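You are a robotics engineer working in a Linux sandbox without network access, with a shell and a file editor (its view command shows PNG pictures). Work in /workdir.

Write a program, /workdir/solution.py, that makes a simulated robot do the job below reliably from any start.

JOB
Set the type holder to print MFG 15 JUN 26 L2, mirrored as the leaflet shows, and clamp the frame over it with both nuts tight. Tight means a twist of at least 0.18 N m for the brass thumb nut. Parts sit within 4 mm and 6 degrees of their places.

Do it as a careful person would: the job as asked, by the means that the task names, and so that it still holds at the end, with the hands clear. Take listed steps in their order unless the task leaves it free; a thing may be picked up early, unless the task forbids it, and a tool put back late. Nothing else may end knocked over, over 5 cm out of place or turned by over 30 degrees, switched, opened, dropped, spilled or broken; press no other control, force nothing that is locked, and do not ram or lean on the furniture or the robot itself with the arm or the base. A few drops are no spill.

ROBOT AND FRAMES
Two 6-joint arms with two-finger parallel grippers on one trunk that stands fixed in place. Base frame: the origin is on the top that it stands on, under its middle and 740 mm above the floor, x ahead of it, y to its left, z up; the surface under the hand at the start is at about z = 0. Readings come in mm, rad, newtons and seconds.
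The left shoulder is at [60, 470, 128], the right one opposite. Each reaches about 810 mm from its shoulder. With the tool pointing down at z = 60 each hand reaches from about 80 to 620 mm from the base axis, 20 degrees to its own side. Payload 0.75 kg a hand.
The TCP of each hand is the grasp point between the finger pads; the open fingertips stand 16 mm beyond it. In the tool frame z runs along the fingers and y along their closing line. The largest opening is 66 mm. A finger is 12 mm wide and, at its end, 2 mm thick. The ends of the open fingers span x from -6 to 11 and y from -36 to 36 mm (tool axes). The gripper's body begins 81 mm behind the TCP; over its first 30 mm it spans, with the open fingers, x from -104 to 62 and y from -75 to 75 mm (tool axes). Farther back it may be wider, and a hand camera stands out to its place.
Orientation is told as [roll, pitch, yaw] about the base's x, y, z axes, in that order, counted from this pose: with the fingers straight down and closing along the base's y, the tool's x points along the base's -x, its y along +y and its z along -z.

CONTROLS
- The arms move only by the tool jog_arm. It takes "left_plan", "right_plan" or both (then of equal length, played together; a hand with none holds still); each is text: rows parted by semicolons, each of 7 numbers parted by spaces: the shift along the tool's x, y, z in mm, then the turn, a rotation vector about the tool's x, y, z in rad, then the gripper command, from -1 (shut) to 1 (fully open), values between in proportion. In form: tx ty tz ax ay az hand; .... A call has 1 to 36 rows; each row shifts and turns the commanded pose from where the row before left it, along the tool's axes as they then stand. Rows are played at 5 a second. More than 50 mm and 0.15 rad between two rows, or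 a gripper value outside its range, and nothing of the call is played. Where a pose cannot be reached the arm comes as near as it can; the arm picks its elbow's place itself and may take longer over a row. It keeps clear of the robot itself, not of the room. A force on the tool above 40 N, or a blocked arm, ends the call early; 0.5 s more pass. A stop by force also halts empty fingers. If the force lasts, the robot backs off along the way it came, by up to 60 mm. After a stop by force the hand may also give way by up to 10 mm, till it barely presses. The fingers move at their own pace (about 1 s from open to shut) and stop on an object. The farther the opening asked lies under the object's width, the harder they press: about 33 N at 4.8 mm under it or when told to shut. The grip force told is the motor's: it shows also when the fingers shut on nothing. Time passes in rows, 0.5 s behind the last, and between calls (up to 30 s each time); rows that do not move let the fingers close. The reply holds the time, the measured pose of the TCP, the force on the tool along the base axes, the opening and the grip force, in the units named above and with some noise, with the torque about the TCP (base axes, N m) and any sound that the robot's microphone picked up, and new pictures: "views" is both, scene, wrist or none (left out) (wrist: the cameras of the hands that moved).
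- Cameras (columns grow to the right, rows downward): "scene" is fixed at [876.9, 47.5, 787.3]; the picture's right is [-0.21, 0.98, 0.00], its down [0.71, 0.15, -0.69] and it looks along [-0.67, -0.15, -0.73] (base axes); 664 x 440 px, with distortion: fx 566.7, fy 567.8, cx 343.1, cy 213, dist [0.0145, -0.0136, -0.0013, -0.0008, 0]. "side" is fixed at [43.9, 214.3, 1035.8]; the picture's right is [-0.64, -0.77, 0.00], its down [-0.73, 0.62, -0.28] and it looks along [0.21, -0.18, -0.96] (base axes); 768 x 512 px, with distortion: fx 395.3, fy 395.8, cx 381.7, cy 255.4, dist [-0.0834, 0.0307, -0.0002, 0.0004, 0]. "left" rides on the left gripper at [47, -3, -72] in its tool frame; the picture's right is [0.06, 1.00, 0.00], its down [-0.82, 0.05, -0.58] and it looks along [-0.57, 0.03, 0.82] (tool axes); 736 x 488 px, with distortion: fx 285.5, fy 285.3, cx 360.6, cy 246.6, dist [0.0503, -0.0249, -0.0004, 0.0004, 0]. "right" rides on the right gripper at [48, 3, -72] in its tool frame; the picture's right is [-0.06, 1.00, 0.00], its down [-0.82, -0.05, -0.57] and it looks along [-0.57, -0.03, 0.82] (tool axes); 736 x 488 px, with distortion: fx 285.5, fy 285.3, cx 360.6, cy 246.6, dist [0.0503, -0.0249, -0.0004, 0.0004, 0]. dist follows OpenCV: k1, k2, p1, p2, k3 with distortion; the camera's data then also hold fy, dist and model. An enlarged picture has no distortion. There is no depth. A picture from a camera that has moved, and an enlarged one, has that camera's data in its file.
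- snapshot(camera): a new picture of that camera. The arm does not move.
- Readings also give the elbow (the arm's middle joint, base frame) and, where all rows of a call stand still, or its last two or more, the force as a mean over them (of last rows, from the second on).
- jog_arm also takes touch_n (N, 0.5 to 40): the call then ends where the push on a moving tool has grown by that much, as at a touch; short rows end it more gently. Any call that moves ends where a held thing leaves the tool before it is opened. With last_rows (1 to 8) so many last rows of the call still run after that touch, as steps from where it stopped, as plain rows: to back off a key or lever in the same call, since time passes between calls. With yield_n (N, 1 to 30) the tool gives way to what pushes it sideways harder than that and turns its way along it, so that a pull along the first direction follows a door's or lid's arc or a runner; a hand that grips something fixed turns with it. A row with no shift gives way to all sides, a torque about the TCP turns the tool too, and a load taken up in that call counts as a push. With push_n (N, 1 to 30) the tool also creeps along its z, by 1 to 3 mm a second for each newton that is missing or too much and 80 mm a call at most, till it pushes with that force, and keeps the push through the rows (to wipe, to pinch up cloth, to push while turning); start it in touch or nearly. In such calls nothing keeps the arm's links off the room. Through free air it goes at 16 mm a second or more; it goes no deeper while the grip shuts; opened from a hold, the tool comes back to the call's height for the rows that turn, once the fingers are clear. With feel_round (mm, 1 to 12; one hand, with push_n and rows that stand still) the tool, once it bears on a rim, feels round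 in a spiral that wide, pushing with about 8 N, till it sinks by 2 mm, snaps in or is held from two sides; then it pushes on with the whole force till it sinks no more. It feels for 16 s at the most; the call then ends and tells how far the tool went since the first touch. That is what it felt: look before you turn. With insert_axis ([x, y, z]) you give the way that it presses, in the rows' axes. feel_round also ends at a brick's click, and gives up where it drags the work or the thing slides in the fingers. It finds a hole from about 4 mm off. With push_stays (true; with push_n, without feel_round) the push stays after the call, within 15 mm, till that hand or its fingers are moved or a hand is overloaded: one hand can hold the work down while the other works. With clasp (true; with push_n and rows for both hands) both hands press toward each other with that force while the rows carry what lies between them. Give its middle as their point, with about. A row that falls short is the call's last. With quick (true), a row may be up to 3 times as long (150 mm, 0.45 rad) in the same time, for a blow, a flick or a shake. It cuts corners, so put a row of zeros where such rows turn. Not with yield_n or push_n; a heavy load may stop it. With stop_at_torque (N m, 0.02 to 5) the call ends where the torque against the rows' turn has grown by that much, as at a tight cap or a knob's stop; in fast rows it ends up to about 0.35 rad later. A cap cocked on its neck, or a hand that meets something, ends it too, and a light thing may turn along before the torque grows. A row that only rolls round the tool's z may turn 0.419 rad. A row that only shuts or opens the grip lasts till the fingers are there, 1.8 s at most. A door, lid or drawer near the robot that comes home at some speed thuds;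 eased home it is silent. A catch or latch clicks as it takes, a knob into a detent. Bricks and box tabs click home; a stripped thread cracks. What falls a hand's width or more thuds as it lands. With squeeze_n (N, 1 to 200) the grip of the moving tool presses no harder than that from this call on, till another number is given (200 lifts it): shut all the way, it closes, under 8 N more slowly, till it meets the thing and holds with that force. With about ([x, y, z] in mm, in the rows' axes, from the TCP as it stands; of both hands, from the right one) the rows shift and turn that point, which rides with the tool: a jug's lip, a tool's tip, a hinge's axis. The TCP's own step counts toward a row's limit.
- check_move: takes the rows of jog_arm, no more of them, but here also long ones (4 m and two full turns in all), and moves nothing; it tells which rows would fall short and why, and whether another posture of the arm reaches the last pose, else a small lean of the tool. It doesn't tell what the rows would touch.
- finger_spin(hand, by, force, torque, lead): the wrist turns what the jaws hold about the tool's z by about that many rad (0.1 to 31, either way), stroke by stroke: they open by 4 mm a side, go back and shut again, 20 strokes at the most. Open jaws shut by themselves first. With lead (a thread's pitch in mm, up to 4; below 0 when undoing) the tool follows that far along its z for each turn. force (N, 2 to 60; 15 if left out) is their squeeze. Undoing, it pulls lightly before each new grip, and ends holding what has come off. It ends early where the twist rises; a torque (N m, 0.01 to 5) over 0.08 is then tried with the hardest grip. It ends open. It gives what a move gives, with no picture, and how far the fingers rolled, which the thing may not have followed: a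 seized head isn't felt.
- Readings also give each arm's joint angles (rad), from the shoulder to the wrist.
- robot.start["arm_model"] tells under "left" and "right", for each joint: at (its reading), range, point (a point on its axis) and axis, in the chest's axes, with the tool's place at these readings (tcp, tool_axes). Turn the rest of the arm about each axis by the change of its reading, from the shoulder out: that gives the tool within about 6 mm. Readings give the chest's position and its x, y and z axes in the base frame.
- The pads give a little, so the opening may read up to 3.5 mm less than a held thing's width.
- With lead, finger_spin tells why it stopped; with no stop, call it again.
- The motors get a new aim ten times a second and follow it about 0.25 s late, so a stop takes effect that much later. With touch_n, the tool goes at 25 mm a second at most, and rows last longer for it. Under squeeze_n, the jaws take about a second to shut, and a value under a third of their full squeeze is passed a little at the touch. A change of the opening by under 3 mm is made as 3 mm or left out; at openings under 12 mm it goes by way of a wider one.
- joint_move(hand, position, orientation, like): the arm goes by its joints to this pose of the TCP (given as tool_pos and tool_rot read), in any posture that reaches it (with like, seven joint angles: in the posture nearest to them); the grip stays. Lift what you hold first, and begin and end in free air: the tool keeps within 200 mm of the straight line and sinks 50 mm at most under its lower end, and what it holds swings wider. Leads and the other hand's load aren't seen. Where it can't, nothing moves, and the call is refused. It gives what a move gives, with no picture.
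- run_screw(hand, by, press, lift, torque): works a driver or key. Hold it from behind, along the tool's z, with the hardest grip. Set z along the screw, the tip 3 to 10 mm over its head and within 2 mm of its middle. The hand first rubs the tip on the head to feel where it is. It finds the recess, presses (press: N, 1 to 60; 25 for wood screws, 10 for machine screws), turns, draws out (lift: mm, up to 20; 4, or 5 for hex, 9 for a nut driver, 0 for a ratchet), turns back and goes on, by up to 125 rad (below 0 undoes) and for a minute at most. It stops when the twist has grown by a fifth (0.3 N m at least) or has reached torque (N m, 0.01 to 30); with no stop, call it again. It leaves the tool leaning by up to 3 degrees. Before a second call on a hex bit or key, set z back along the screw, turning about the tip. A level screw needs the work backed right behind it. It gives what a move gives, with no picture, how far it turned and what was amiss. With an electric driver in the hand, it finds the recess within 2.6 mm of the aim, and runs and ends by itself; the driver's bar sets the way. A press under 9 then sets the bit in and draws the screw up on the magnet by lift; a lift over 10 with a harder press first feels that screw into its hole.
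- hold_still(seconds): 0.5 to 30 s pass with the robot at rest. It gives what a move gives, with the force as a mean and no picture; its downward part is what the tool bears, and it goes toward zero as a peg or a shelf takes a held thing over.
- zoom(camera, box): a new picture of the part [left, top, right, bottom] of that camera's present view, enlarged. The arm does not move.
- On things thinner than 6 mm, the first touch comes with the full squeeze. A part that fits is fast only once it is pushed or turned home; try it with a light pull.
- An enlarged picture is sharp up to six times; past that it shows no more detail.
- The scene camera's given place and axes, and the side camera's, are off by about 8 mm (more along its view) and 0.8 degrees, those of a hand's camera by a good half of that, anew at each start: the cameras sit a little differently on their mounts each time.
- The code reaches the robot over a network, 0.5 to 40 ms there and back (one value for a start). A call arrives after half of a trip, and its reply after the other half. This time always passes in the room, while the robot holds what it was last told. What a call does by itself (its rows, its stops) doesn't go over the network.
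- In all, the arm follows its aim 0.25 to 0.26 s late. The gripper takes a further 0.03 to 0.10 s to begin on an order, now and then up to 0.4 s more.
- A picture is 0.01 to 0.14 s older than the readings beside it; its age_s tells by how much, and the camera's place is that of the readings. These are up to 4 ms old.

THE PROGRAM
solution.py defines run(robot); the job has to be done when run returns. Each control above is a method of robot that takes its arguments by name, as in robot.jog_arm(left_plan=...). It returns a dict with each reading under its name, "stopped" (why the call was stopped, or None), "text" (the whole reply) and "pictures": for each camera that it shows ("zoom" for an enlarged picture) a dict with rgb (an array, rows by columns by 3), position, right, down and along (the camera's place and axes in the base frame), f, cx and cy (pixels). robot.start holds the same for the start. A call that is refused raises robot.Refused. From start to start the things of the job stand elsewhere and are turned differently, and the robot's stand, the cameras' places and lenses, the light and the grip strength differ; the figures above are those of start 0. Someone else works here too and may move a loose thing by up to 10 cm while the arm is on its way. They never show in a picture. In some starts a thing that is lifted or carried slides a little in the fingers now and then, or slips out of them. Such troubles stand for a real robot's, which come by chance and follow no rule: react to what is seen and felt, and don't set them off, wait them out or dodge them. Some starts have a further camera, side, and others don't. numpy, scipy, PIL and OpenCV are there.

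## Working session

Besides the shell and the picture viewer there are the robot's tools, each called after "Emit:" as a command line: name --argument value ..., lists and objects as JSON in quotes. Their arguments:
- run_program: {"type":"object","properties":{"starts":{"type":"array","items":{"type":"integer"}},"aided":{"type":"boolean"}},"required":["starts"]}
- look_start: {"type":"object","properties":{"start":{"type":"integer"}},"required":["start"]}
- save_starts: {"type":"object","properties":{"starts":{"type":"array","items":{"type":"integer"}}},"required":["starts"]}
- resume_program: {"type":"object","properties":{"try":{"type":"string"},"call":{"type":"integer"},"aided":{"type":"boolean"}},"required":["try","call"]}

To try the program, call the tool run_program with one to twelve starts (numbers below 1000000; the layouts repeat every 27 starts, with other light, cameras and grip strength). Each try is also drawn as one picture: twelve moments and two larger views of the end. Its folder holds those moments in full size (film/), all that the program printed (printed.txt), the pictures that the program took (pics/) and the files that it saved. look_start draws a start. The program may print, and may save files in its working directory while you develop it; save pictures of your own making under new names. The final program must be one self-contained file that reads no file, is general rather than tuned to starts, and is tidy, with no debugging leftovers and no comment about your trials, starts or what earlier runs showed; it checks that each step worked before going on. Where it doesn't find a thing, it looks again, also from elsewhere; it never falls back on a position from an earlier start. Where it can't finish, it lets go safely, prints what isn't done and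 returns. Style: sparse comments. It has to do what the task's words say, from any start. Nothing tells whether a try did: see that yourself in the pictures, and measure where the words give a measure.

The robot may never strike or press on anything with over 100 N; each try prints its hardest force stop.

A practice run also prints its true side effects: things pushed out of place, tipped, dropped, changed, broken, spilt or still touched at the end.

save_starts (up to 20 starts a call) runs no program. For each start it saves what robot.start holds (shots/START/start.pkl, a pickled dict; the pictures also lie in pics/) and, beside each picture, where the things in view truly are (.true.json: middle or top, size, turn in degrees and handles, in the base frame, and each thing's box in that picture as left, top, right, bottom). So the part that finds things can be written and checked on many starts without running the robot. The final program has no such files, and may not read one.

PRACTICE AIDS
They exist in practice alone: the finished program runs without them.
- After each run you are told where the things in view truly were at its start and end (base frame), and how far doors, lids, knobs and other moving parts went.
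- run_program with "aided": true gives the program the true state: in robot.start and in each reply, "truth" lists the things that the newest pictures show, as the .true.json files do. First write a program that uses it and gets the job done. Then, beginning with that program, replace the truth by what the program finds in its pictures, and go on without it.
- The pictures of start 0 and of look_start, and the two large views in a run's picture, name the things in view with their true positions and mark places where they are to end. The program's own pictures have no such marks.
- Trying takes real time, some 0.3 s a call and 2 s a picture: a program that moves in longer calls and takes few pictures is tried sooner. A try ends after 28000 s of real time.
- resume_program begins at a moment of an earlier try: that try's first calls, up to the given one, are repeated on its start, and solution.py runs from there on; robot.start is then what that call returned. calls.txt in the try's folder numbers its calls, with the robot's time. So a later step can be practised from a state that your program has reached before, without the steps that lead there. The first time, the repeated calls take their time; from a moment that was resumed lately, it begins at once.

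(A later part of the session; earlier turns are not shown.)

```bash
cd /workdir; cat src/40_arm.py src/50_bench.py
```

```text
class Trouble(Exception):
    """A step did not work."""


class OutOfReach(Trouble):
    pass


def pointing(place, yaw, tilt=0.0):
    """A tool pose with the fingers down; a positive tilt leans the hand to its camera's side."""
    return pose(place, rot(Z * yaw) @ FINGERS_DOWN @ rot(-Y * tilt))


def between(a, b, share, turn):
    return pose(a[:3, 3] + (b[:3, 3] - a[:3, 3]) * share, rot(turn * share) @ a[:3, :3])


class Chain:
    """An arm's kinematics."""

    JOINTS = [0, 1, 3, 4, 5, 6]

    def __init__(self, model, chest):
        self.zero = np.array(model["at"])[self.JOINTS]
        self.low, self.high = np.array(model["range"])[self.JOINTS].T
        self.points = carry(chest, np.array(model["point"])[self.JOINTS])
        self.axes = unit(np.array(model["axis"])[self.JOINTS]) @ chest[:3, :3].T
        self.tool = chest @ pose(model["tcp"], upright(model["tool_axes"]))
        self.shoulder = self.points[1]

    def links(self, joints):
        T, out = np.eye(4), []
        for point, axis, angle in zip(self.points, self.axes, joints - self.zero):
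            turn = rot(axis * angle)
            T = T @ pose(point - turn @ point, turn)
            out.append(T)
        return np.array(out)

    def forward(self, joints):
        return self.links(joints)[-1] @ self.tool

    def solve(self, T, joints):
        for _ in range(40):
            links = self.links(joints)
            now = links[-1] @ self.tool
            axes = np.einsum("kij,kj->ki", links[:, :3, :3], self.axes)
            points = np.einsum("kij,kj->ki", links[:, :3, :3], self.points) + links[:, :3, 3]
            J = np.hstack([np.cross(axes, now[:3, 3] - points) / 300, axes]).T
            miss = np.r_[(T[:3, 3] - now[:3, 3]) / 300, rotvec(T[:3, :3] @ now[:3, :3].T)]
            if abs(miss).max() < 2e-5:
                return joints
            step = np.linalg.solve(J.T @ J + 1e-6 * np.eye(6), J.T @ miss)
            joints = joints + step * min(1, 0.35 / abs(step).max())
        return None

    def guess(self, T):
        """Joint angles from which solve finds the usual posture for this pose."""
        out = T[:3, 3] - 200 * T[:3, 2] - self.shoulder
        home = self.tool[:3, 3] - self.shoulder
        swing = wrap(np.arctan2(out[1], out[0]) - np.arctan2(home[1], home[0])) * np.sign(self.axes[0, 2])
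        joints = np.array([self.zero[0] + swing, 0.3, 1.4, 0, 1.4, 0])
        now = self.forward(joints)
        joints[5] = wrap(np.arctan2(T[:3, 0] @ now[:3, 1], T[:3, 0] @ now[:3, 0]) * self.roll_sense())
        return joints

    def roll_sense(self):
        return np.sign(self.axes[5] @ self.tool[:3, 2])

    def room(self, joints):
        """How far the nearest joint is from its end."""
        if joints is None:
            return -1.0
        return min((joints - self.low - [0, 0, 0.1, 0, 0, 0]).min(), (self.high - joints).min())


class Arm:
    """One arm, moved in true poses: it makes up for its joints' friction and its readings' error."""

    def __init__(self, robot, side):
        start = robot.start
        self.robot, self.side = robot, side
        self.chain = Chain(start["arm_model"][side], pose(start["chest position"], upright(start["chest axes"])))
        self.easy_yaw = -np.sign(self.chain.shoulder[1]) * np.pi / 2
        self.offset, self.lean = np.zeros(3), np.eye(3)
        self.told_mount = inv(self.chain.tool) @ Picture(start["pictures"][side]).told
        self.mount = self.told_mount
        self.note(start)
        self.opening = min(self.width, 66.0)
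        self.restart()

    def note(self, reply):
        turn = Rotation.from_euler("xyz", reply[self.side + "_tool_rot"]).as_matrix() @ FINGERS_DOWN
        self.reply, self.reading = reply, pose(reply[self.side + "_tool_pos"], turn)
        self.joints = np.array(reply[self.side + "_joint angles"])[Chain.JOINTS]
        self.width = reply[self.side + "_grip_width"]
        self.force = np.array(reply[self.side + "_force"])

    @property
    def pose(self):
        return pose(self.reading[:3, 3] + self.offset, self.lean @ self.reading[:3, :3])

    def as_read(self, T):
        return pose(T[:3, 3] - self.offset, self.lean.T @ T[:3, :3])

    def correct(self, error):
        """Takes it that the hand truly is at error @ pose."""
        true = error @ self.pose
        self.offset, self.lean = true[:3, 3] - self.reading[:3, 3], true[:3, :3] @ self.reading[:3, :3].T

    def level_by(self, T, point=(0, 0, 0)):
        """Corrects the readings by a thing that is seen at T and is known to be level. Gives its pose."""
        pivot = carry(T, point)
        error = pose(pivot, levelling(T[:3, 2])) @ pose(-pivot)
        self.correct(error)
        return error @ T

    def joints_for(self, T):
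        return self.chain.solve(self.as_read(T), self.chain.guess(self.as_read(T)))

    def reaches(self, *poses, bend=0.6):
        """Whether the arm gets to these poses with its elbow bent by at least that much."""
        return all(self.chain.room(joints) > 0.04 and joints[2] > bend for joints in map(self.joints_for, poses))

    def present(self):
        joints = self.chain.solve(self.reading, self.joints)
        return self.joints if joints is None else joints

    def friction(self, joints):
        """How far each joint trails its command; at the shoulder that grows with the load."""
        out = norm((self.chain.forward(joints)[:3, 3] - self.chain.shoulder)[:2]) / 550
        return np.array([4.5, 3 + 9.5 * out ** 1.5, 6.5, 2.5, 1, 3]) * 1e-3

    def restart(self):
        """For when the robot has put the command back to where the arm stands."""
        self.goal = self.driven = self.present()
        self.sag, self.play = np.zeros(6), np.zeros(6)

    def rebase(self):
        """For when the hand is free: what it trails its goal by is taken as sag."""
        now = self.present()
        self.sag, self.goal, self.driven = self.sag + self.driven - now, now, now

    def command(self):
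        return self.chain.forward(self.driven + self.sag + self.play)

    def row(self, before, after):
        change = inv(before) @ after
        return " ".join(f"{v:.5f}" for v in (*change[:3, 3], *rotvec(change), self.opening / 33 - 1))

    def can_go(self, *stops):
        """Whether the arm gets through these poses without meeting the robot."""
        try:
            path = self.path(stops, 40.0)
        except OutOfReach:
            return False
        poses = [self.chain.forward(joints) for joints in [self.goal] + path[::-(len(path) // 12 + 1)][::-1]]
        plan = ";".join(self.row(a, b) for a, b in zip(poses, poses[1:]))
        return "short" not in self.robot.check_move(**{self.side + "_plan": plan})["text"]

    def path(self, stops, step):
        joints, out = self.goal, []
        for stop in stops:
            a, b = self.chain.forward(joints), self.as_read(stop)
            turn = rotvec(b[:3, :3] @ a[:3, :3].T)
            for turn in (turn, turn - 2 * np.pi * unit(turn))[:1 + (norm(turn) > 1)]:
                rows = int(max(norm(b[:3, 3] - a[:3, 3]) / step, norm(turn) / min(step / 150, 0.133))) + 1
                shares = np.arange(1, rows + 1) / rows
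                if rows > 3:
                    shares = np.r_[shares[0] / 3, shares[:-1], 1 - shares[0] / 3, 1]
                leg = [joints]
                for share in shares:
                    leg.append(self.chain.solve(between(a, b, share, turn), leg[-1]))
                    if self.chain.room(leg[-1]) < min(0.0, self.chain.room(joints)):
                        break
                else:
                    break
            else:
                raise OutOfReach(f"the {self.side} hand can't reach {np.round(stop[:3, 3])}")
            out, joints = out + leg[1:], leg[-1]
        return out

    def move(self, *stops, step=30.0, rest=1, opening=None, **options):
        """Goes on from the last goal through these poses. Tells whether it ran to the end."""
        if opening is not None:
            self.opening = opening
        path, rows = self.path(stops, step), []
        for joints in path + [path[-1] if path else self.goal] * rest:
            before, change = self.command(), joints - self.driven
            moves = (abs(change) > 1.5e-3) | (change * self.play > 0)
            self.play = np.where(moves, np.sign(change) * self.friction(joints), self.play)
            self.goal, self.driven = joints, np.where(moves, joints, self.driven)
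            after = self.command()
            turn = rotvec(after[:3, :3] @ before[:3, :3].T)
            poses = [before, between(before, after, 0.5, turn), after] if norm(turn) > 0.148 else [before, after]
            rows += [self.row(a, b) for a, b in zip(poses, poses[1:])]
        for first in range(0, len(rows), 36):
            plan = {self.side + "_plan": ";".join(rows[first:first + 36])}
            self.note(self.robot.jog_arm(**plan, views="none", **options))
            if self.reply["stopped"] or "short by" in self.reply["text"]:
                self.restart()
                return False
        return True

    def spin(self, place, point, angle, wobble=0.0, **options):
        """Turns the upright hand clockwise about its point, which stays at place or circles round it."""
        yaw = yaw_of(self.lean @ self.chain.forward(self.goal)[:3, :3] @ FINGERS_DOWN)
        shares = np.linspace(0, 1, int(abs(angle) / 0.13) + 2)[1:]
        circle = [wobble * np.sin(np.pi * s) ** 2 * rot(Z * 8 * np.pi * s)[0] for s in shares]
        return self.move(*(pointing(place + off, yaw - angle * s) @ pose(-point) for s, off in zip(shares, circle)),
                         step=20, **options)

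    def settle(self, T, within=1.0, tries=5, step=30.0):
        """Moves through free air to T and corrects till it is there."""
        for _ in range(tries):
            miss = inv(T) @ self.pose
            if norm(miss[:3, 3]) < within and norm(rotvec(miss)) < 0.012 * max(within, 0.7):
                return
            self.rebase()
            if not self.move(T, step=step):
                raise Trouble(f"the {self.side} hand was stopped")

    def lower(self, most):
        """Goes straight down till the hand bears on something, and eases off. Tells whether it does."""
        self.rebase()
        start = self.pose
        for depth in np.arange(5, most + 5, 5):
            before = self.pose[2, 3]
            if not self.move(shifted(start, -Z * depth), step=3):
                return True
            if depth > 5 and before - self.pose[2, 3] < 2.5:
                self.move(shifted(start, Z * (self.pose[2, 3] - start[2, 3] - 1)), step=3)
                return True
        return False

    def grip(self, opening, **options):
        self.move(opening=opening, rest=2, **options)
        return self.width

    def look(self, point=None, span=0.0):
        """A picture from the hand's camera; with a point, an enlarged one of span mm around it."""
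        if point is None:
            data = self.robot.snapshot(camera=self.side)["pictures"][self.side]
        else:
            wide = Picture(self.robot.start["pictures"][self.side], self.pose @ self.mount)
            size = np.array([wide.w, wide.h]) * np.clip(span * wide.scale(point) / wide.h, 1 / 6, 1)
            corner = np.clip(wide.pixels(point) - size / 2, 0, (wide.w, wide.h) - size)
            data = self.robot.zoom(camera=self.side, box=[int(v) for v in (*corner, *(corner + size))])
            data = data["pictures"]["zoom"]
        picture = Picture(data)
        self.reading = picture.told @ inv(self.told_mount)
        picture.camera = self.pose @ self.mount
        picture.whole = picture.free
        picture.free = picture.without(*(carry(self.pose, finger_corners(self.width, side)) for side in (-1, 1)),
                                       grow=int(picture.K[0, 0] / 90))
        return picture

    def calibrate(self, picture):
        """Finds the camera's true place on the hand from the fingers in its picture."""
        picture.camera = self.told_mount
        fits = [Fit(picture, finger_edges(self.width), pose(Z * z), [5, 4, 3, 0.01, 0.01, 0.01]).search(3)
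                for z in (-5, 0, 5)]
        best = max(fits, key=lambda fit: fit.score)
        best = Fit(picture, best.model, pose(best.pose[:3, 3]), [5, 5, 5, 0.01, 0.01, 0.01]).refine()
        if best.score > 0.7:
            self.mount = inv(best.pose) @ self.told_mount
        return best.score


class Bench:
    """The two arms and what is known of the holder."""

    PARKS = {"left": pointing((250, 330, 240), -0.6), "right": pointing((250, -340, 240), 0.6)}

    def __init__(self, robot):
        self.robot = robot
        self.left, self.right = Arm(robot, "left"), Arm(robot, "right")
        self.holder = None
        self.row = []

    def prepare(self):
        for arm in (self.right, self.left):
            seen = arm.calibrate(Picture(self.robot.start["pictures"][arm.side]))
            self.park(arm)
            if seen < 0.85 and arm.calibrate(Picture(self.robot.snapshot(camera=arm.side)["pictures"][arm.side])) < 0.7 > seen:
                raise Trouble(f"the {arm.side} camera doesn't show its fingers")
        self.locate_holder()

    def park(self, arm):
        self.travel(arm, self.PARKS[arm.side], 150, within=30)

    def other(self, arm):
        return self.left if arm is self.right else self.right

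    def clear_for(self, arm):
        idle = self.other(arm)
        if norm((idle.pose - self.PARKS[idle.side])[:3, 3]) > 50:
            self.park(idle)

    @staticmethod
    def way(arm, T, height):
        """The stops on the way to T with the TCP at least this high."""
        if norm((T - arm.pose)[:2, 3]) < 20 and norm(rotvec(inv(T) @ arm.pose)) < 0.3:
            return [T]
        return [shifted(P, Z * (height - P[2, 3])) for P in (arm.pose, T) if P[2, 3] < height - 2] + [T]

    def travel(self, arm, T, height, within=3.0, step=30.0):
        arm.rebase()
        if not arm.move(*self.way(arm, T, height), step=step):
            raise Trouble(f"the {arm.side} arm was stopped on its way")
        if norm((T - arm.pose)[:3, 3]) > within:
            arm.settle(T, within, 3)

    def can_take(self, arm, grasp, height):
        """Whether the arm can come down to this grasp, with room to spare towards its base."""
        inward = 14 * unit((arm.chain.shoulder - grasp[:3, 3]) * (1, 1, 0)) - 6 * Z
        return (arm.reaches(grasp, shifted(grasp, Z * 60), bend=0.8)
                and arm.can_go(*self.way(arm, shifted(grasp, Z * 60), height), shifted(grasp, inward)))

    @staticmethod
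    def take(arm, grasp, thing, slack=3.0):
        """Comes down to the grasp, shuts the fingers and lifts a little. Gives the thing's pose in the hand."""
        arm.settle(shifted(grasp, Z * 9), 1.5, 2, step=10)
        arm.settle(grasp, 1.3, 3, step=6)
        if norm((grasp - arm.pose)[:3, 3]) > slack:
            raise Trouble("the fingers didn't get to their place")
        held = inv(arm.pose) @ thing
        held[1, 3] = 0
        arm.grip(0)
        arm.move(shifted(grasp, Z * 14), step=6)
        return held

    def put_down(self, arm, T, held, opening, height):
        self.travel(arm, shifted(T @ inv(held), Z * 18), height, step=25)
        if not arm.lower(40):
            raise Trouble("the table wasn't felt")
        landed = arm.pose @ held
        arm.grip(opening)
        arm.move(shifted(arm.pose, Z * 15), shifted(arm.pose, Z * 50), step=12)
        return landed

    def overview(self, arm, x, y, z=240):
        self.travel(arm, pointing((x, y, z), 0), 150, within=20)
        return arm.look()

    def clearance(self, T, opening, wall):
        """How far the hand stays from the holder, the mast and what may lean back from x = wall."""
        points = carry(T, hand_points(opening))
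        local = abs(carry(inv(self.holder), points))
        local[:, 2] = points[:, 2]
        holder = min(np.linalg.norm(np.maximum(local - size, 0), axis=1).min() for size in ((126, 40, 8), (126, 22, 56)))
        mast = (np.linalg.norm(points[:, :2], axis=1) - np.where(points[:, 2] < 75, 48, 28)).min()
        return min(holder, mast, (wall + 0.7 * points[:, 2] - points[:, 0]).min())

    @staticmethod
    def bare_spots(picture, room):
        """Places on the table with so much bare top around them."""
        green, _ = picture.from_above(picture.tint(GREEN), 0, 0.5)
        bare = cv2.morphologyEx((green > 0.08).astype(np.uint8), cv2.MORPH_CLOSE, np.ones((2, 2)))
        distance = 2 * cv2.distanceTransform(np.pad(bare, 1), cv2.DIST_L2, 5)[1:-1, 1:-1]
        return np.argwhere(distance[::5, ::5] > room)[:, ::-1] * 10.0 + TABLE_LOW

    def fixed_pictures(self):
        for camera in ("scene", "side"):
            if camera in self.robot.start["pictures"]:
                yield Picture(self.robot.snapshot(camera=camera)["pictures"][camera])

    def locate_holder(self):
        """Takes the holder's yaw from a fixed camera and its place from the left hand's."""
        arm = self.left
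        rough = next(filter(None, map(find_holder, self.fixed_pictures())), None)
        middle = rough.pose[:2, 3] if rough else np.array([240.0, -20.0])
        for aside in ((0, 40), (-50, 60), (60, 60)):
            self.travel(arm, pointing((*(middle + aside), 200), 0), 200, within=15)
            fit = find_holder(arm.look(), 0.05)
            if fit:
                break
        else:
            raise Trouble("the holder wasn't found")
        level = levelling(fit.pose[:3, 2]) @ fit.pose[:3, :3]
        yaw = yaw_of(rough.pose if rough else level)
        reach = rot(Z * yaw) @ fit.pose[:3, :3].T @ (fit.pose - arm.pose)[:3, 3]
        self.holder = flat(*(arm.pose[:3, 3] + reach)[:2], HOLDER_TOP, yaw)
        arm.correct(self.holder @ inv(fit.pose))

    def take_bearings(self, arm):
        """Corrects an arm's readings by a look at the holder from well above."""
        self.clear_for(arm)
        x, y = self.holder[:2, 3]
        self.travel(arm, pointing((x, y + 0.1 * arm.chain.shoulder[1], 190), 0), 150, within=20)
        self.sight_holder(arm, 12)

    def in_holder(self, u, v=0.0, z=0.0):
        return self.holder @ pose((u, v, z))

    def beside_holder(self, T):
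        return bool((abs(carry(inv(self.holder), T[:3, 3])[:2]) > (126, 36)).any())

    def holder_bodies(self):
        return [carry(self.holder, block(-126, 126, -40, 40, -36, -28)), carry(self.holder, block(-126, 126, -22, 22, -28, 18))]

    def row_bodies(self):
        return [carry(self.in_holder(u, 0, -SLOT_DEPTH), sort_corners(name)) for name, u in self.row]

    def sight_holder(self, arm, spread, *bodies, model=holder_edges):
        """Corrects the arm's readings by a look at the holder; bodies hide parts of it."""
        picture = arm.look()
        turn = 0.004 + spread / 300
        fit = Fit(picture, model, self.holder, [spread, spread, spread, turn, turn, turn],
                  carry(inv(self.holder), arm.pose[:3, 3]), picture.without(*self.row_bodies(), *bodies)).search()
        if fit.score < 0.5 or fit.count < 40:
            raise Trouble("the holder wasn't seen clearly")
        arm.correct(self.holder @ inv(fit.pose))
        picture.camera = arm.pose @ arm.mount
        return picture
```

```bash
cd /workdir; cat src/60_sorts.py src/70_frame.py src/80_nuts.py
```

```text
class Compositor:
    """Sets the line with the left hand."""

    OPEN, CARRY = 36.0, 100.0

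    def __init__(self, bench):
        self.bench, self.arm = bench, bench.left
        self.known = []
        self.case_yaw = yaw_of(bench.holder)

    def survey(self, x, y):
        arm = self.arm
        self.bench.travel(arm, pointing((x, y, 220), 0), 150, within=15)
        zooms = []
        for middle, _ in list(red_marks(arm.look(), CASE_FLOOR + SORT_HEIGHT)):
            spot = np.r_[middle, CASE_FLOOR + SORT_HEIGHT]
            if len(zooms) < 6 and not any(zoom.shows(zoom.pixels(spot + block(-24, 24, -24, 24, 0, 0))).all() for zoom in zooms):
                zooms.append(arm.look(spot, 170))
                for sort in find_sorts(zooms[-1]):
                    self.remember(*sort)
        yaws = [yaw_of(T) for name, T, _ in self.known if name != "1"]
        if yaws:
            self.case_yaw = min(yaws, key=lambda yaw: abs(wrap(np.array(yaws) - yaw)).sum())

    def remember(self, name, T, likeness):
        if not any(norm((T - other)[:2, 3]) < 15 and before > likeness for _, other, before in self.known):
            self.forget(T)
            self.known.append((name, T, likeness))

    def forget(self, T):
        self.known = [sort for sort in self.known if norm((T - sort[1])[:2, 3]) > 15]

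    def facing(self, name, T):
        """The 1 looks the same turned round, so it is taken to stand like the others."""
        turned = name == "1" and abs(wrap(yaw_of(T) - self.case_yaw)) > np.pi / 2
        return T @ flat(0, 0, 0, np.pi * turned)

    @staticmethod
    def hold(name, tilt):
        """The hand's pose in a sort's frame."""
        return pointing((-2.5 if len(name) == 1 else 0, 0, 17), 0, tilt) @ pose(-FINGERTIP)

    def free_end(self):
        name, u = self.bench.row[-1] if self.bench.row else (None, SLOT_END)
        return u - (sort_width(name) / 2 if name else 0)

    def measure(self, name, guess, spread, span=60):
        picture = self.arm.look(carry(guess, (0, 0, 20)), span)
        return Fit(picture, sort_edges(name), guess, spread, (0, 0, 24)).search(3)

    def pick(self, name, rough, hold):
        arm = self.arm
        arm.opening = self.OPEN
        self.bench.travel(arm, shifted(rough @ hold, Z * 60), self.CARRY, within=6)
        near = [self.facing(name, T) for seen, T, _ in find_sorts(arm.look(carry(rough, (0, 0, 25)), 110), rough[2, 3])
                if seen == name]
        self.forget(rough)
        T = min(near, key=lambda T: norm((T - rough)[:2, 3]), default=None)
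        if T is None or abs(wrap(yaw_of(T) - yaw_of(rough))) > 0.4:
            raise Trouble(f"{name} isn't where it was")
        arm.settle(shifted(T @ hold, Z * 22), 2.5, 2)
        fit = self.measure(name, T, [3, 3, 3, 0.025, 0.025, 0.06])
        if fit.score < 0.55:
            raise Trouble(f"{name} wasn't seen clearly")
        T = arm.level_by(fit.pose, (0, 0, 24))
        held = self.bench.take(arm, T @ hold, T)
        return self.check_held(name, pose(held[:3, 3], inv(hold)[:3, :3]))

    def check_held(self, name, held):
        arm = self.arm
        if not 12.5 < arm.width < 19:
            raise Trouble(f"{name} isn't in the fingers")
        fit = self.measure(name, arm.pose @ held, [2, 1, 2, 0.015, 0.08, 0.015])
        if fit.score < 0.45:
            raise Trouble(f"{name} isn't seen in the fingers")
        return inv(arm.pose) @ fit.pose

    def insert(self, name, held, side):
        """Dips one edge of the foot into the slot, brings it to the wall and rights it on the way down."""
        arm, bench = self.arm, self.bench
        half = sort_width(name) / 2
        home = self.free_end() - half
        last = home - half + SLOT_END < 8
        u = home - (4 if last else 5.5)

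        def at(u, inside, depth, roll=0.15):
            edge = bench.in_holder(u, side * (SLOT_SIDE - inside), -depth)
            return edge @ pose(turn=rot(-X * side * roll)) @ pose((0, -side * FOOT_SIDE, 0)) @ inv(held)

        def edge():
            return carry(inv(bench.holder) @ arm.pose @ held, (0, side * FOOT_SIDE, 0)) * (1, 1, -1)

        bench.travel(arm, at(u, 3.5, -34), self.CARRY, 8, step=25)
        held = self.check_held(name, held)
        bench.sight_holder(arm, 5, carry(arm.pose @ held, sort_corners(name)))
        arm.settle(at(u, 3.5, -23), 1.8, 3, step=12)
        arm.settle(at(u, 3.5, -7), 1.8, 2, step=8)
        bench.sight_holder(arm, 1, carry(arm.pose @ held, sort_corners(name)))
        arm.settle(at(u, 3.5, -4), 1.5, 3, step=5)
        if last:
            u = home + 0.3
            arm.move(at(u + 1.5, 3.5, -4), at(u, 3.5, -3), step=2)
        for depth in (3.5, 6, 8):
            arm.move(at(u, 3.5, depth), step=2.5)
            if edge()[2] > 1.8:
                break
        arm.move(at(u, -4, depth), at(u, -4, depth + 3, 0.08), at(u, -2, 10, 0), at(u, 0.45, 14, 0), step=2.5)
        if edge()[2] < SLOT_DEPTH - 2:
            arm.move(at(u, 0.45, 15, 0), at(u - 1, -2, 16, 0), at(u, 2.5, 16, 0), at(u, 0.45, 15, 0), step=2)
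        if edge()[2] < SLOT_DEPTH - 2:
            arm.move(at(u, 0.45, -25, 0), step=8)
            return False
        arm.move(at(u, 0.45, 11.5, 0), at(home + 3, 0.45, 11.5, 0), step=2.5)
        u = edge()[0]
        arm.move(at(u, 0.45, 12.5, 0), step=2)
        arm.grip(28)
        arm.move(shifted(arm.pose, Z * 20), shifted(arm.pose, Z * 45), step=12)
        bench.row.append((name, u))
        return True

    def setting_hold(self, name, T):
        """A hold with which the sort can both be taken and be set, if there is one."""
        home = self.bench.in_holder(self.free_end() - sort_width(name) / 2 + 4, 0, -SLOT_DEPTH)
        for bend in (1.1, 0.88):
            for tilt in (0.2, 0.3, 0.1, 0.4, 0.0, 0.5):
                hold = self.hold(name, tilt)
                if self.arm.reaches(home @ hold, bend=bend) and self.bench.can_take(self.arm, T @ hold, self.CARRY):
                    return hold
        return None

    def restage(self, name, T):
        """Stands a sort that is awkward to take on a bare spot, turned as it will be set."""
        arm, bench = self.arm, self.bench
        holds = [flat(0, 0, 0, turn) @ self.hold(name, tilt)
                 for turn in (0, np.pi) for tilt in (0, -0.15, 0.15, -0.3, 0.3, -0.45, 0.45)]
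        spots = np.vstack([bench.bare_spots(bench.overview(arm, x, 230), 42) for x in (130, 330)])
        spots = spots[np.argsort(np.linalg.norm(spots - (220, 200), axis=1))][:120:3]
        for hold in holds:
            if bench.can_take(arm, T @ hold, self.CARRY):
                for spot in spots:
                    stage = flat(*spot, 0, yaw_of(bench.holder))
                    if (bench.clearance(stage @ hold, self.OPEN, 400) > 15 and bench.can_take(arm, stage @ hold, self.CARRY)
                            and self.setting_hold(name, stage) is not None):
                        return bench.put_down(arm, stage, self.pick(name, T, hold), self.OPEN, self.CARRY)
        raise Trouble(f"{name} is out of reach")

    def set_sort(self, name):
        arm, bench = self.arm, self.bench
        arm.opening = self.OPEN
        T = self.facing(name, max((s for s in self.known if s[0] == name), key=lambda s: s[2])[1])
        hold = self.setting_hold(name, T)
        if hold is None:
            T = self.restage(name, T)
            hold = self.setting_hold(name, T)
        held = self.pick(name, T, hold)
        for side in (1, -1, 1):
            if self.insert(name, held, side):
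                break
        else:
            raise Trouble(f"{name} didn't go into the slot")
        bench.sight_holder(arm, 2)
        fit = self.measure(name, bench.in_holder(bench.row[-1][1], 0, -SLOT_DEPTH), [2, 0.5, 1, 0.02, 0.02, 0.02])
        bench.row[-1] = name, (inv(bench.holder) @ fit.pose)[0, 3]

    def set_line(self):
        self.survey(170, 250)
        self.survey(300, 250)
        for name in LINE:
            self.set_sort(name)


class Framer:
    """Lays the frame over the line with the right hand."""

    OPEN, CARRY = 66.0, 120.0

    def __init__(self, bench):
        self.bench, self.arm = bench, bench.right

    def locate(self):
        bench = self.bench
        spots = [fit.pose[:2, 3] for fit in map(find_frame, bench.fixed_pictures()) if fit]
        for x, y in [spot for spot in spots if spot[1] < 0][:1] + [(300, -310), (200, -240), (400, -270), (260, -140)]:
            fit = find_frame(bench.overview(self.arm, x - 10, max(y, -330), 260), 0.04)
            if fit:
                return self.arm.level_by(fit.pose)
        raise Trouble("the frame wasn't found")

    def measure(self, guess, spread):
        fit = Fit(self.arm.look(), frame_edges, guess, spread).search()
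        if fit.score < 0.55 or fit.count < 60:
            raise Trouble("the frame wasn't seen clearly")
        return fit.pose

    def pick(self):
        arm, bench = self.arm, self.bench
        arm.opening = self.OPEN
        T = self.locate()
        T = T @ flat(0, 0, 0, np.pi * (abs(wrap(yaw_of(T) - yaw_of(bench.holder))) > np.pi / 2))
        holds = [pointing((0, 0, -FRAME_THICKNESS - 2.5), yaw, tilt) @ pose(-FINGERTIP)
                 for tilt in (0, -0.15, 0.15, -0.3, 0.3) for yaw in (np.pi, 0)]
        hold = next((hold for hold in holds if arm.reaches(bench.in_holder(0, 0, 20) @ hold, bend=0.9)
                     and bench.can_take(arm, T @ hold, self.CARRY)), None)
        if hold is None:
            raise Trouble("the frame is out of reach")
        bench.travel(arm, shifted(T @ hold, Z * 75), self.CARRY, 6)
        T = arm.level_by(self.measure(T, [8, 8, 6, 0.03, 0.03, 0.04]))
        arm.settle(shifted(T @ hold, Z * 25), 2.5, 2)
        T = self.measure(T, [2, 2, 2, 0.01, 0.01, 0.01])
        held = bench.take(arm, T @ hold, T)
        return self.check_held(held)

    def check_held(self, held):
        arm = self.arm
        if not 35 < arm.width < 43:
            raise Trouble("the frame isn't in the fingers")
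        return inv(arm.pose) @ self.measure(arm.pose @ held, [3, 1, 2, 0.02, 0.05, 0.02])

    def lay(self, held):
        """Dips one bar beside the line, brings it against the type and feels for the studs."""
        arm, bench = self.arm, self.bench

        def at(u, v, height, roll=0.0):
            return bench.in_holder(u, v, height) @ pose(turn=rot(X * roll)) @ pose(Z * FRAME_THICKNESS) @ inv(held)

        def height():
            return carry(inv(bench.holder) @ arm.pose @ held, (0, 0, -FRAME_THICKNESS))[2]

        def sight(spread, model):
            bench.sight_holder(arm, spread, *(carry(arm.pose @ held, bar) for bar in frame_bars()), model=model)

        bench.travel(arm, at(0, -50, 55), self.CARRY, 8, step=20)
        held = self.check_held(held)
        sight(8, holder_edges)
        arm.settle(at(1.3, -32, 32), 2.5, 2, step=12)
        sight(2, holder_edges)
        arm.settle(at(1.3, -2.5, 27, 0.2), 1.5, 3, step=8)
        held = self.check_held(held)
        sight(1.5, holder_body)
        arm.settle(at(1.3, -2.5, 22, 0.2), 1.2, 3, step=5)
        arm.move(at(1.3, -2.5, 12, 0.2), step=2.5)
        arm.move(at(1.3, 3.5, 12, 0.2), at(1.3, 3.5, 11.5), at(1.3, 0, 11), step=2.5)
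        for u in (1, -1, -3, -1, 1, 3):
            if height() < 12:
                break
            arm.move(at(u, -3, 10.5), at(u, 3, 10.5), at(u, 0, 10.5), step=1.5)
        arm.move(at(0, 0, 2), step=2.5)
        if height() > 7:
            arm.move(at(0, 0, 35), step=6)
            return False
        arm.grip(54)
        arm.move(shifted(arm.pose, Z * 25), shifted(arm.pose, Z * 70), step=12)
        return True

    def fit_frame(self):
        self.bench.take_bearings(self.arm)
        held = self.pick()
        if not any(self.lay(held) for _ in range(3)):
            raise Trouble("the frame didn't go over the studs")


class Fitter:
    """Screws the nuts down, each with the arm on its side."""

    OPEN, CARRY, STROKE, TWIST = 44.0, 110.0, 4.5, 0.25

    def __init__(self, bench):
        self.bench = bench
        self.loose = []

    def survey(self, wanted):
        """Looks the table over till so many loose nuts are known, each with the picture that shows it."""
        bench, self.loose = self.bench, []
        x, y = bench.holder[:2, 3]
        views = [(bench.right, x - 5, y - 50, 240), (bench.right, 160, -260, 300), (bench.right, 330, -280, 300),
                 (bench.right, 130, -90, 260), (bench.right, x + 70, y - 60, 250), (bench.left, x - 20, y + 130, 250),
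                 (bench.left, 150, 250, 280), (bench.left, 330, 250, 280)]
        for arm, *view in views:
            bench.clear_for(arm)
            picture = bench.overview(arm, *view)
            picture.free = picture.without(*bench.holder_bodies(), grow=-2)
            for rough in find_nuts(picture):
                if all(norm((rough.pose - T)[:2, 3]) > 24 for T, _ in self.loose):
                    for fit in find_nuts(arm.look(rough.pose[:3, 3], 110)):
                        if norm((fit.pose - rough.pose)[:2, 3]) < 10 and bench.beside_holder(fit.pose):
                            self.loose.append((pose((*rough.pose[:2, 3], NUT_HEIGHT)), picture))
            if len(self.loose) >= wanted:
                return
        if not self.loose:
            raise Trouble("no loose nut was found")

    @staticmethod
    def hold(yaw, tilt=0.0):
        """The hand's pose in a nut's frame, with the nut's middle between the fingertips."""
        return pointing((0, 0, -NUT_HEIGHT / 2), yaw, tilt) @ pose(3 * Z - FINGERTIP)

    def best_hold(self, arm, T, picture, tilts):
        """The hold that leaves the most room for the fingers and the hand, if there is one."""
        green, wall = picture.tint(GREEN), max(T[0, 3] + 35, 335)
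        landing = np.array([(x, side * y, 0) for x in (-3, 10) for y in (21, 27, 33) for side in (-1, 1)])
        holds = []
        for tilt in tilts:
            for yaw in np.arange(24) * np.pi / 12:
                grasp = T @ self.hold(yaw, tilt)
                spots = picture.pixels(carry(grasp, landing) * (1, 1, 0))
                bare = np.where(picture.shows(spots), picture.sample(spots, green) > 0.06, 0.7).mean()
                room = self.bench.clearance(grasp, self.OPEN, wall)
                if room > 2:
                    holds.append((min(room, 22) + 50 * bare - 25 * abs(tilt) + 2 * np.cos(yaw - arm.easy_yaw), yaw, tilt))
        return next((self.hold(yaw, tilt) for _, yaw, tilt in sorted(holds, reverse=True)
                     if self.bench.can_take(arm, T @ self.hold(yaw, tilt), self.CARRY)), None)

    def measure(self, arm, guess, spread):
        fit = Fit(arm.look(carry(guess, (0, 0, -5)), 90), nut_edges, guess, spread).search(3)
        if fit.score < 0.4:
            raise Trouble("the nut wasn't seen clearly")
        return fit.pose

    def pick(self, arm, T, hold):
        arm.opening = self.OPEN
        self.bench.travel(arm, shifted(T @ hold, Z * 70), self.CARRY, 6)
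        fit = min(find_nuts(arm.look(T[:3, 3], 140)), key=lambda fit: norm((fit.pose - T)[:2, 3]), default=None)
        if fit is None or norm((fit.pose - T)[:2, 3]) > 30:
            raise Trouble("the nut isn't where it was")
        T = pose(fit.pose[:3, 3])
        arm.settle(shifted(T @ hold, Z * 24), 2.5, 2)
        T = pose(self.measure(arm, T, [3, 3, 3, 0.01, 0.01, 1e-4])[:3, 3])
        return self.check_held(arm, self.bench.take(arm, T @ hold, T))

    def check_held(self, arm, held):
        if not 21.5 < arm.width < 28:
            raise Trouble("the nut isn't in the fingers")
        return inv(arm.pose) @ self.measure(arm, arm.pose @ held, [2, 1.5, 2, 0.03, 0.03, 1e-4])

    def relay(self, arm, T, picture):
        """Brings a nut to where this arm can take it upright."""
        bench = self.bench
        for carrier in (arm, bench.other(arm)):
            bench.clear_for(carrier)
            hold = self.best_hold(carrier, T, picture, (0, -0.2, 0.2, -0.4, 0.4, -0.6, 0.6))
            if hold is not None:
                break
        else:
            raise Trouble("a nut is out of reach")
        tilt = -np.arcsin(hold[2, 0])
        aim = np.array([170, 0 if carrier is not arm else arm.chain.shoulder[1] * 0.4])
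        for x in (150, bench.holder[0, 3] + 60):
            view = bench.overview(carrier, x, aim[1] + carrier.chain.shoulder[1] * 0.1)
            spots = bench.bare_spots(view, 36)
            for spot in spots[np.argsort(np.linalg.norm((spots - aim) * (0.5, 1), axis=1))][:90:3]:
                stage = pose((*spot, NUT_HEIGHT))
                if arm.reaches(stage @ self.hold(arm.easy_yaw), bend=0.95):
                    landing = self.best_hold(carrier, stage, view, [tilt])
                    if landing is not None and bench.clearance(stage @ self.hold(0), self.OPEN, 999) > 8:
                        self.pick(carrier, T, hold)
                        return pose((*bench.put_down(carrier, stage, inv(landing), self.OPEN, self.CARRY)[:2, 3], NUT_HEIGHT)), view
        raise Trouble("there is no room to hand a nut over")

    def start_thread(self, arm, stud, held):
        """Sets the nut on the stud, gives it its first turn and tries it with a light pull."""
        bench, top = self.bench, stud[:3, 3]
        yaw = min((0, np.pi), key=lambda yaw: (arm.joints_for(pointing(top + 20 * Z, yaw))[5] + 2.6) % (2 * np.pi))

        def at(back, height):
            return pointing(top + Z * height, yaw) @ pose(-X * back - point)

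        point = carry(held, (0, 0, -NUT_HEIGHT))
        bench.travel(arm, at(22, 50), self.CARRY, 8, step=25)
        held = self.check_held(arm, held)
        point = carry(held, (0, 0, -NUT_HEIGHT))
        bench.sight_holder(arm, 6, carry(arm.pose @ held, nut_corners()), model=framed_edges)
        arm.settle(at(20, 15), 2.5, 2, step=10)
        nut = carry(arm.pose @ held, nut_corners())
        bench.sight_holder(arm, 2, nut, model=framed_edges)
        picture = arm.look(top, 60)
        fit = Fit(picture, stud_edges, stud, [1.5, 1.5, 0.3, 1e-4, 1e-4, 1e-4], free=picture.without(nut)).search(3)
        if fit.score > 0.4:
            arm.correct(stud @ inv(fit.pose))
        arm.settle(at(0, 11), 1.5, 2, step=8)
        arm.settle(at(0, 3.5), 0.9, 4, step=5)
        arm.move(at(0, -5), step=2)
        arm.spin(top - 5 * Z, point, min(2.7 - arm.joints[5], self.STROKE), wobble=3)
        arm.move(pose(top + 10 * Z - arm.pose[:3, :3] @ point, arm.pose[:3, :3]), step=4)
        if not 21.5 < arm.width < 28:
            raise Trouble("the nut left the fingers")
        if carry(arm.pose, point)[2] - top[2] > 4.5:
            return False
        arm.move(pose(top - 2 * Z - arm.pose[:3, :3] @ point, arm.pose[:3, :3]), step=4)
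        return True

    def run_down(self, arm, stud):
        """Turns the nut stroke by stroke till two grips in a row end at the twist asked for."""
        place, resisted = stud[:3, 3] - 4 * Z, 0
        for _ in range(18):
            arm.grip(38)
            arm.rebase()
            arm.spin(place, FINGERTIP, -0.3 if resisted else -self.STROKE / 2 - arm.joints[5])
            arm.settle(pointing(place, yaw_of(arm.pose @ pose(turn=FINGERS_DOWN))) @ pose(-FINGERTIP), 2.2, 2, step=5)
            if not 21.5 < arm.grip(0) < 28:
                raise Trouble("the nut isn't on its stud")
            arm.spin(place, FINGERTIP, 0.6 if resisted else self.STROKE, stop_at_torque=self.TWIST)
            resisted = resisted + 1 if "torque" in (arm.reply["stopped"] or "") else 0
            if resisted == 2:
                return
        raise Trouble("the nut didn't get tight")

    def fasten(self, arm, u, wanted):
        bench, stud = self.bench, self.bench.in_holder(u, 0, STUD_HEIGHT)
        if len(self.loose) < wanted:
            self.survey(wanted)
        self.loose.sort(key=lambda nut: nut[0][1, 3] * np.sign(arm.chain.shoulder[1]))
        T, picture = self.loose.pop()
        bench.clear_for(arm)
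        hold = self.best_hold(arm, T, picture, [0])
        if hold is None:
            T, picture = self.relay(arm, T, picture)
            bench.clear_for(arm)
            hold = self.best_hold(arm, T, picture, [0])
            if hold is None:
                raise Trouble("the nut is out of reach")
        held = self.pick(arm, T, hold)
        if not any(self.start_thread(arm, stud, held) for _ in range(4)):
            raise Trouble("the nut didn't take on its stud")
        self.run_down(arm, stud)
        arm.grip(38)
        arm.rebase()
        arm.move(shifted(arm.pose, Z * 20), shifted(arm.pose, Z * 60), step=12)
```

```bash
cd /workdir; cat dev/debug.py dev/resume.py dev/e9.py dev/e6.py dev/lib.py dev/build.py tmp/cat.py; ls runs | tail -30; nproc
```

```text
import pickle,os,sys,time
np.set_printoptions(precision=1,suppress=True,linewidth=200)
os.makedirs('ov',exist_ok=True);_log=open('log.txt','w',buffering=1);_n=[0];_B=[];_M=[]
def log(*a): print(*a,file=_log)
def _where():
    f=sys._getframe(2);out=[]
    while f and len(out)<2:
        if f.f_code.co_name not in('_move','_search','search','<lambda>','<listcomp>','_grip','grip','measure'):out.append(f.f_code.co_name)
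        f=f.f_back
    return '<'.join(out)
def _pp(T): return f'{T[:3,3]} {np.degrees(rotvec(T))}'
_om=Arm.move
def _move(self,*stops,**k):
    q0=self.present();ok=_om(self,*stops,**k);goal=self.chain.forward(self.goal)
    miss=self.reading[:3,3]-goal[:3,3];r=np.degrees(rotvec(self.reading[:3,:3]@goal[:3,:3].T))
    log(f"{self.reply['clock']:.0f} {self.side[0]} {_where()} at{self.pose[:3,3]} miss{miss}{r} F{self.force} w{self.width}",'' if ok else 'STOP '+str(self.reply['stopped']),*[l for l in self.reply['text'].split('\n') if not l.startswith(('left_','right_','chest','clock','left joints','right joints'))])
    _M.append((self.side,_where(),q0,self.driven,self.sag,self.play,self.present()));return ok
Arm.move=_move
_os=Fit.search
def _search(self,*a,**k):
    _os(self,*a,**k);p=self.picture;_n[0]+=1;w=_where()
    if not w.startswith('calibrate'):
        im=p.rgb[:,:,::-1].copy();im[self.free==0]//=2
        try:
            for q in self.points(self.change,600)[1]: cv2.circle(im,(int(q[0]*16),int(q[1]*16)),14,(255,0,255),-1,cv2.LINE_AA,4)
        except Exception: pass
        cv2.imwrite(f'ov/{_n[0]:03d}.jpg',im,[1,88])
        log(f"   fit{_n[0]} {w} s{self.score:.2f} n{self.count} d{self.change[:3]}{np.degrees(self.change[3:])} e{self.error[:3]}",'H:'+_pp(inv(_B[0].holder)@self.pose) if _B and _B[0].holder is not None and 'sight' not in w else '')
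    return self
Fit.search=_search
_ob=Bench.__init__
def _bi(self,r): _ob(self,r);_B.append(self)
Bench.__init__=_bi
_ot=Trouble.__init__
def _ti(self,*a): _ot(self,*a);log('!!',*a)
Trouble.__init__=_ti
_run=run
def run(robot):
    try:_run(robot)
    finally: pickle.dump(_M,open('moves.pkl','wb'))
import pickle,os,re
class Wrap:
    def __init__(s,robot):
        s._r=robot;n=int(re.search(r'start(\d+)',os.getcwd()).group(1))
        s.start=dict(pickle.load(open(f'/workdir/shots/{n}/start.pkl','rb')))
        s.start.update({k:v for k,v in robot.hold_still(seconds=0.5).items() if k.startswith(('left_','right_'))})
    def __getattr__(s,k): return getattr(s._r,k)
def resumed(robot):
    w=Wrap(robot);b=Bench(w)
    for a in (b.left,b.right):
        width=a.width;a.width=66;a.calibrate(Picture(w.start['pictures'][a.side]));a.width=width
    return b
def keep(b):
    pickle.dump((b.holder,b.row,[(a.offset,a.lean,a.mount) for a in(b.left,b.right)]),open('state.pkl','wb'))
def restore(b,path):
    b.holder,b.row,arms=pickle.load(open(path,'rb'))
    for a,(a_o,a_l,a_m) in zip((b.left,b.right),arms): a.offset,a.lean,a.mount=a_o,a_l,a_m
def run(robot):
    b=Bench(robot);b.prepare();log(_pp(b.holder));c=Compositor(b)
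    c.set_line();keep(b);log('## line done')
    Framer(b).fit_frame();keep(b);log('## frame done')
    f=Fitter(b);f.fasten(b.right,STUD_AT,2);log('## nut done');f.fasten(b.left,-STUD_AT,1);log('## nut done')
    b.park(b.left);b.park(b.right)
def run(robot):
    b=resumed(robot);b.park(b.left);b.locate_holder();b.park(b.left)
    u=SLOT_END
    for n in LINE: b.row.append((n,u-sort_width(n)/2));u-=sort_width(n)
    f=Framer(b);held=f.pick();print(f.lay(held));keep(b)
    b.right.look()
import glob,pickle,json,sys,time
for _f in sorted(glob.glob('/workdir/src/*.py')): exec(compile(open(_f).read(),_f,'exec'))
np.set_printoptions(precision=2,suppress=True,linewidth=200)
def loadpic(path):
    d=json.load(open(path[:-4]+'.json')); d['rgb']=cv2.imread(path)[:,:,::-1].copy(); return d
def readpose(r,h): return pose(r[h+'_tool_pos'],Rotation.from_euler('xyz',r[h+'_tool_rot']).as_matrix()@FINGERS_DOWN)
def overlay(pic,items,im=None,col=(0,0,255)):
    if im is None:
        im=pic.rgb[:,:,::-1].copy()
    for model,T in items:
        for e in np.array(model(carry(inv(T),pic.eye)),float):
            P=carry(T,e[0]+(e[1]-e[0])*np.linspace(0,1,8)[:,None]);P=P[carry(inv(pic.camera),P)[:,2]>5]
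            if len(P)>1: cv2.polylines(im,[np.round(np.clip(pic.pixels(P),-3000,3000)*16).astype(np.int32)],False,col,1,cv2.LINE_AA,4)
    return im
def tile(ims,cols,sc=1,out='/workdir/tmp/a.png',labels=None):
    ims=[cv2.resize(i,None,fx=sc,fy=sc,interpolation=cv2.INTER_AREA if sc<1 else cv2.INTER_CUBIC) for i in ims]
    H=max(i.shape[0] for i in ims);W=max(i.shape[1] for i in ims);rows=(len(ims)+cols-1)//cols
    c=np.zeros((rows*H,cols*W,3),np.uint8)
    for k,i in enumerate(ims):
        i=np.ascontiguousarray(i)
        if labels: cv2.putText(i,str(labels[k]),(3,14),0,0.45,(0,255,255),1)
        c[k//cols*H:k//cols*H+i.shape[0],k%cols*W:k%cols*W+i.shape[1]]=i
    cv2.imwrite(out,c)
import glob,sys
s=''.join(open(f).read() for f in sorted(glob.glob('/workdir/src/*.py')))
for f in sys.argv[1:]: s+='\n\n'+open(f).read()
open('/workdir/solution.py','w').write(s)
import sys,cv2,numpy as np
# usage: cat.py out cols scale files...
out,cols,sc=sys.argv[1],int(sys.argv[2]),float(sys.argv[3])
ims=[]
for f in sys.argv[4:]:
    rot=f.endswith(':r')
    if rot:f=f[:-2]
    im=cv2.imread(f)
    if rot: im=im[::-1,::-1].copy()
    im=cv2.resize(im,None,fx=sc,fy=sc,interpolation=cv2.INTER_AREA if sc<1 else cv2.INTER_CUBIC)
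    cv2.putText(im,f.split('/')[-1][:-4],(3,14),0,0.5,(0,255,255),1)
    ims.append(im)
H=max(i.shape[0] for i in ims);W=max(i.shape[1] for i in ims)
rows=(len(ims)+cols-1)//cols
c=np.zeros((rows*H,cols*W,3),np.uint8)
for k,i in enumerate(ims): c[k//cols*H:k//cols*H+i.shape[0],k%cols*W:k%cols*W+i.shape[1]]=i
cv2.imwrite(out,c)
002_start1
004_start0
005_start0
006_start0
007_start0
008_start0
009_start1
009_start11
009_start16
009_start7
010_start0
011_start11
012_start16
013_start11
014_start0
014_start11
014_start16
015_start0
016_start0
017_start0
018_start0
019_start0
020_start0
021_start0
022_start0
023_start1
023_start3
023_start5
023_start6
2
```

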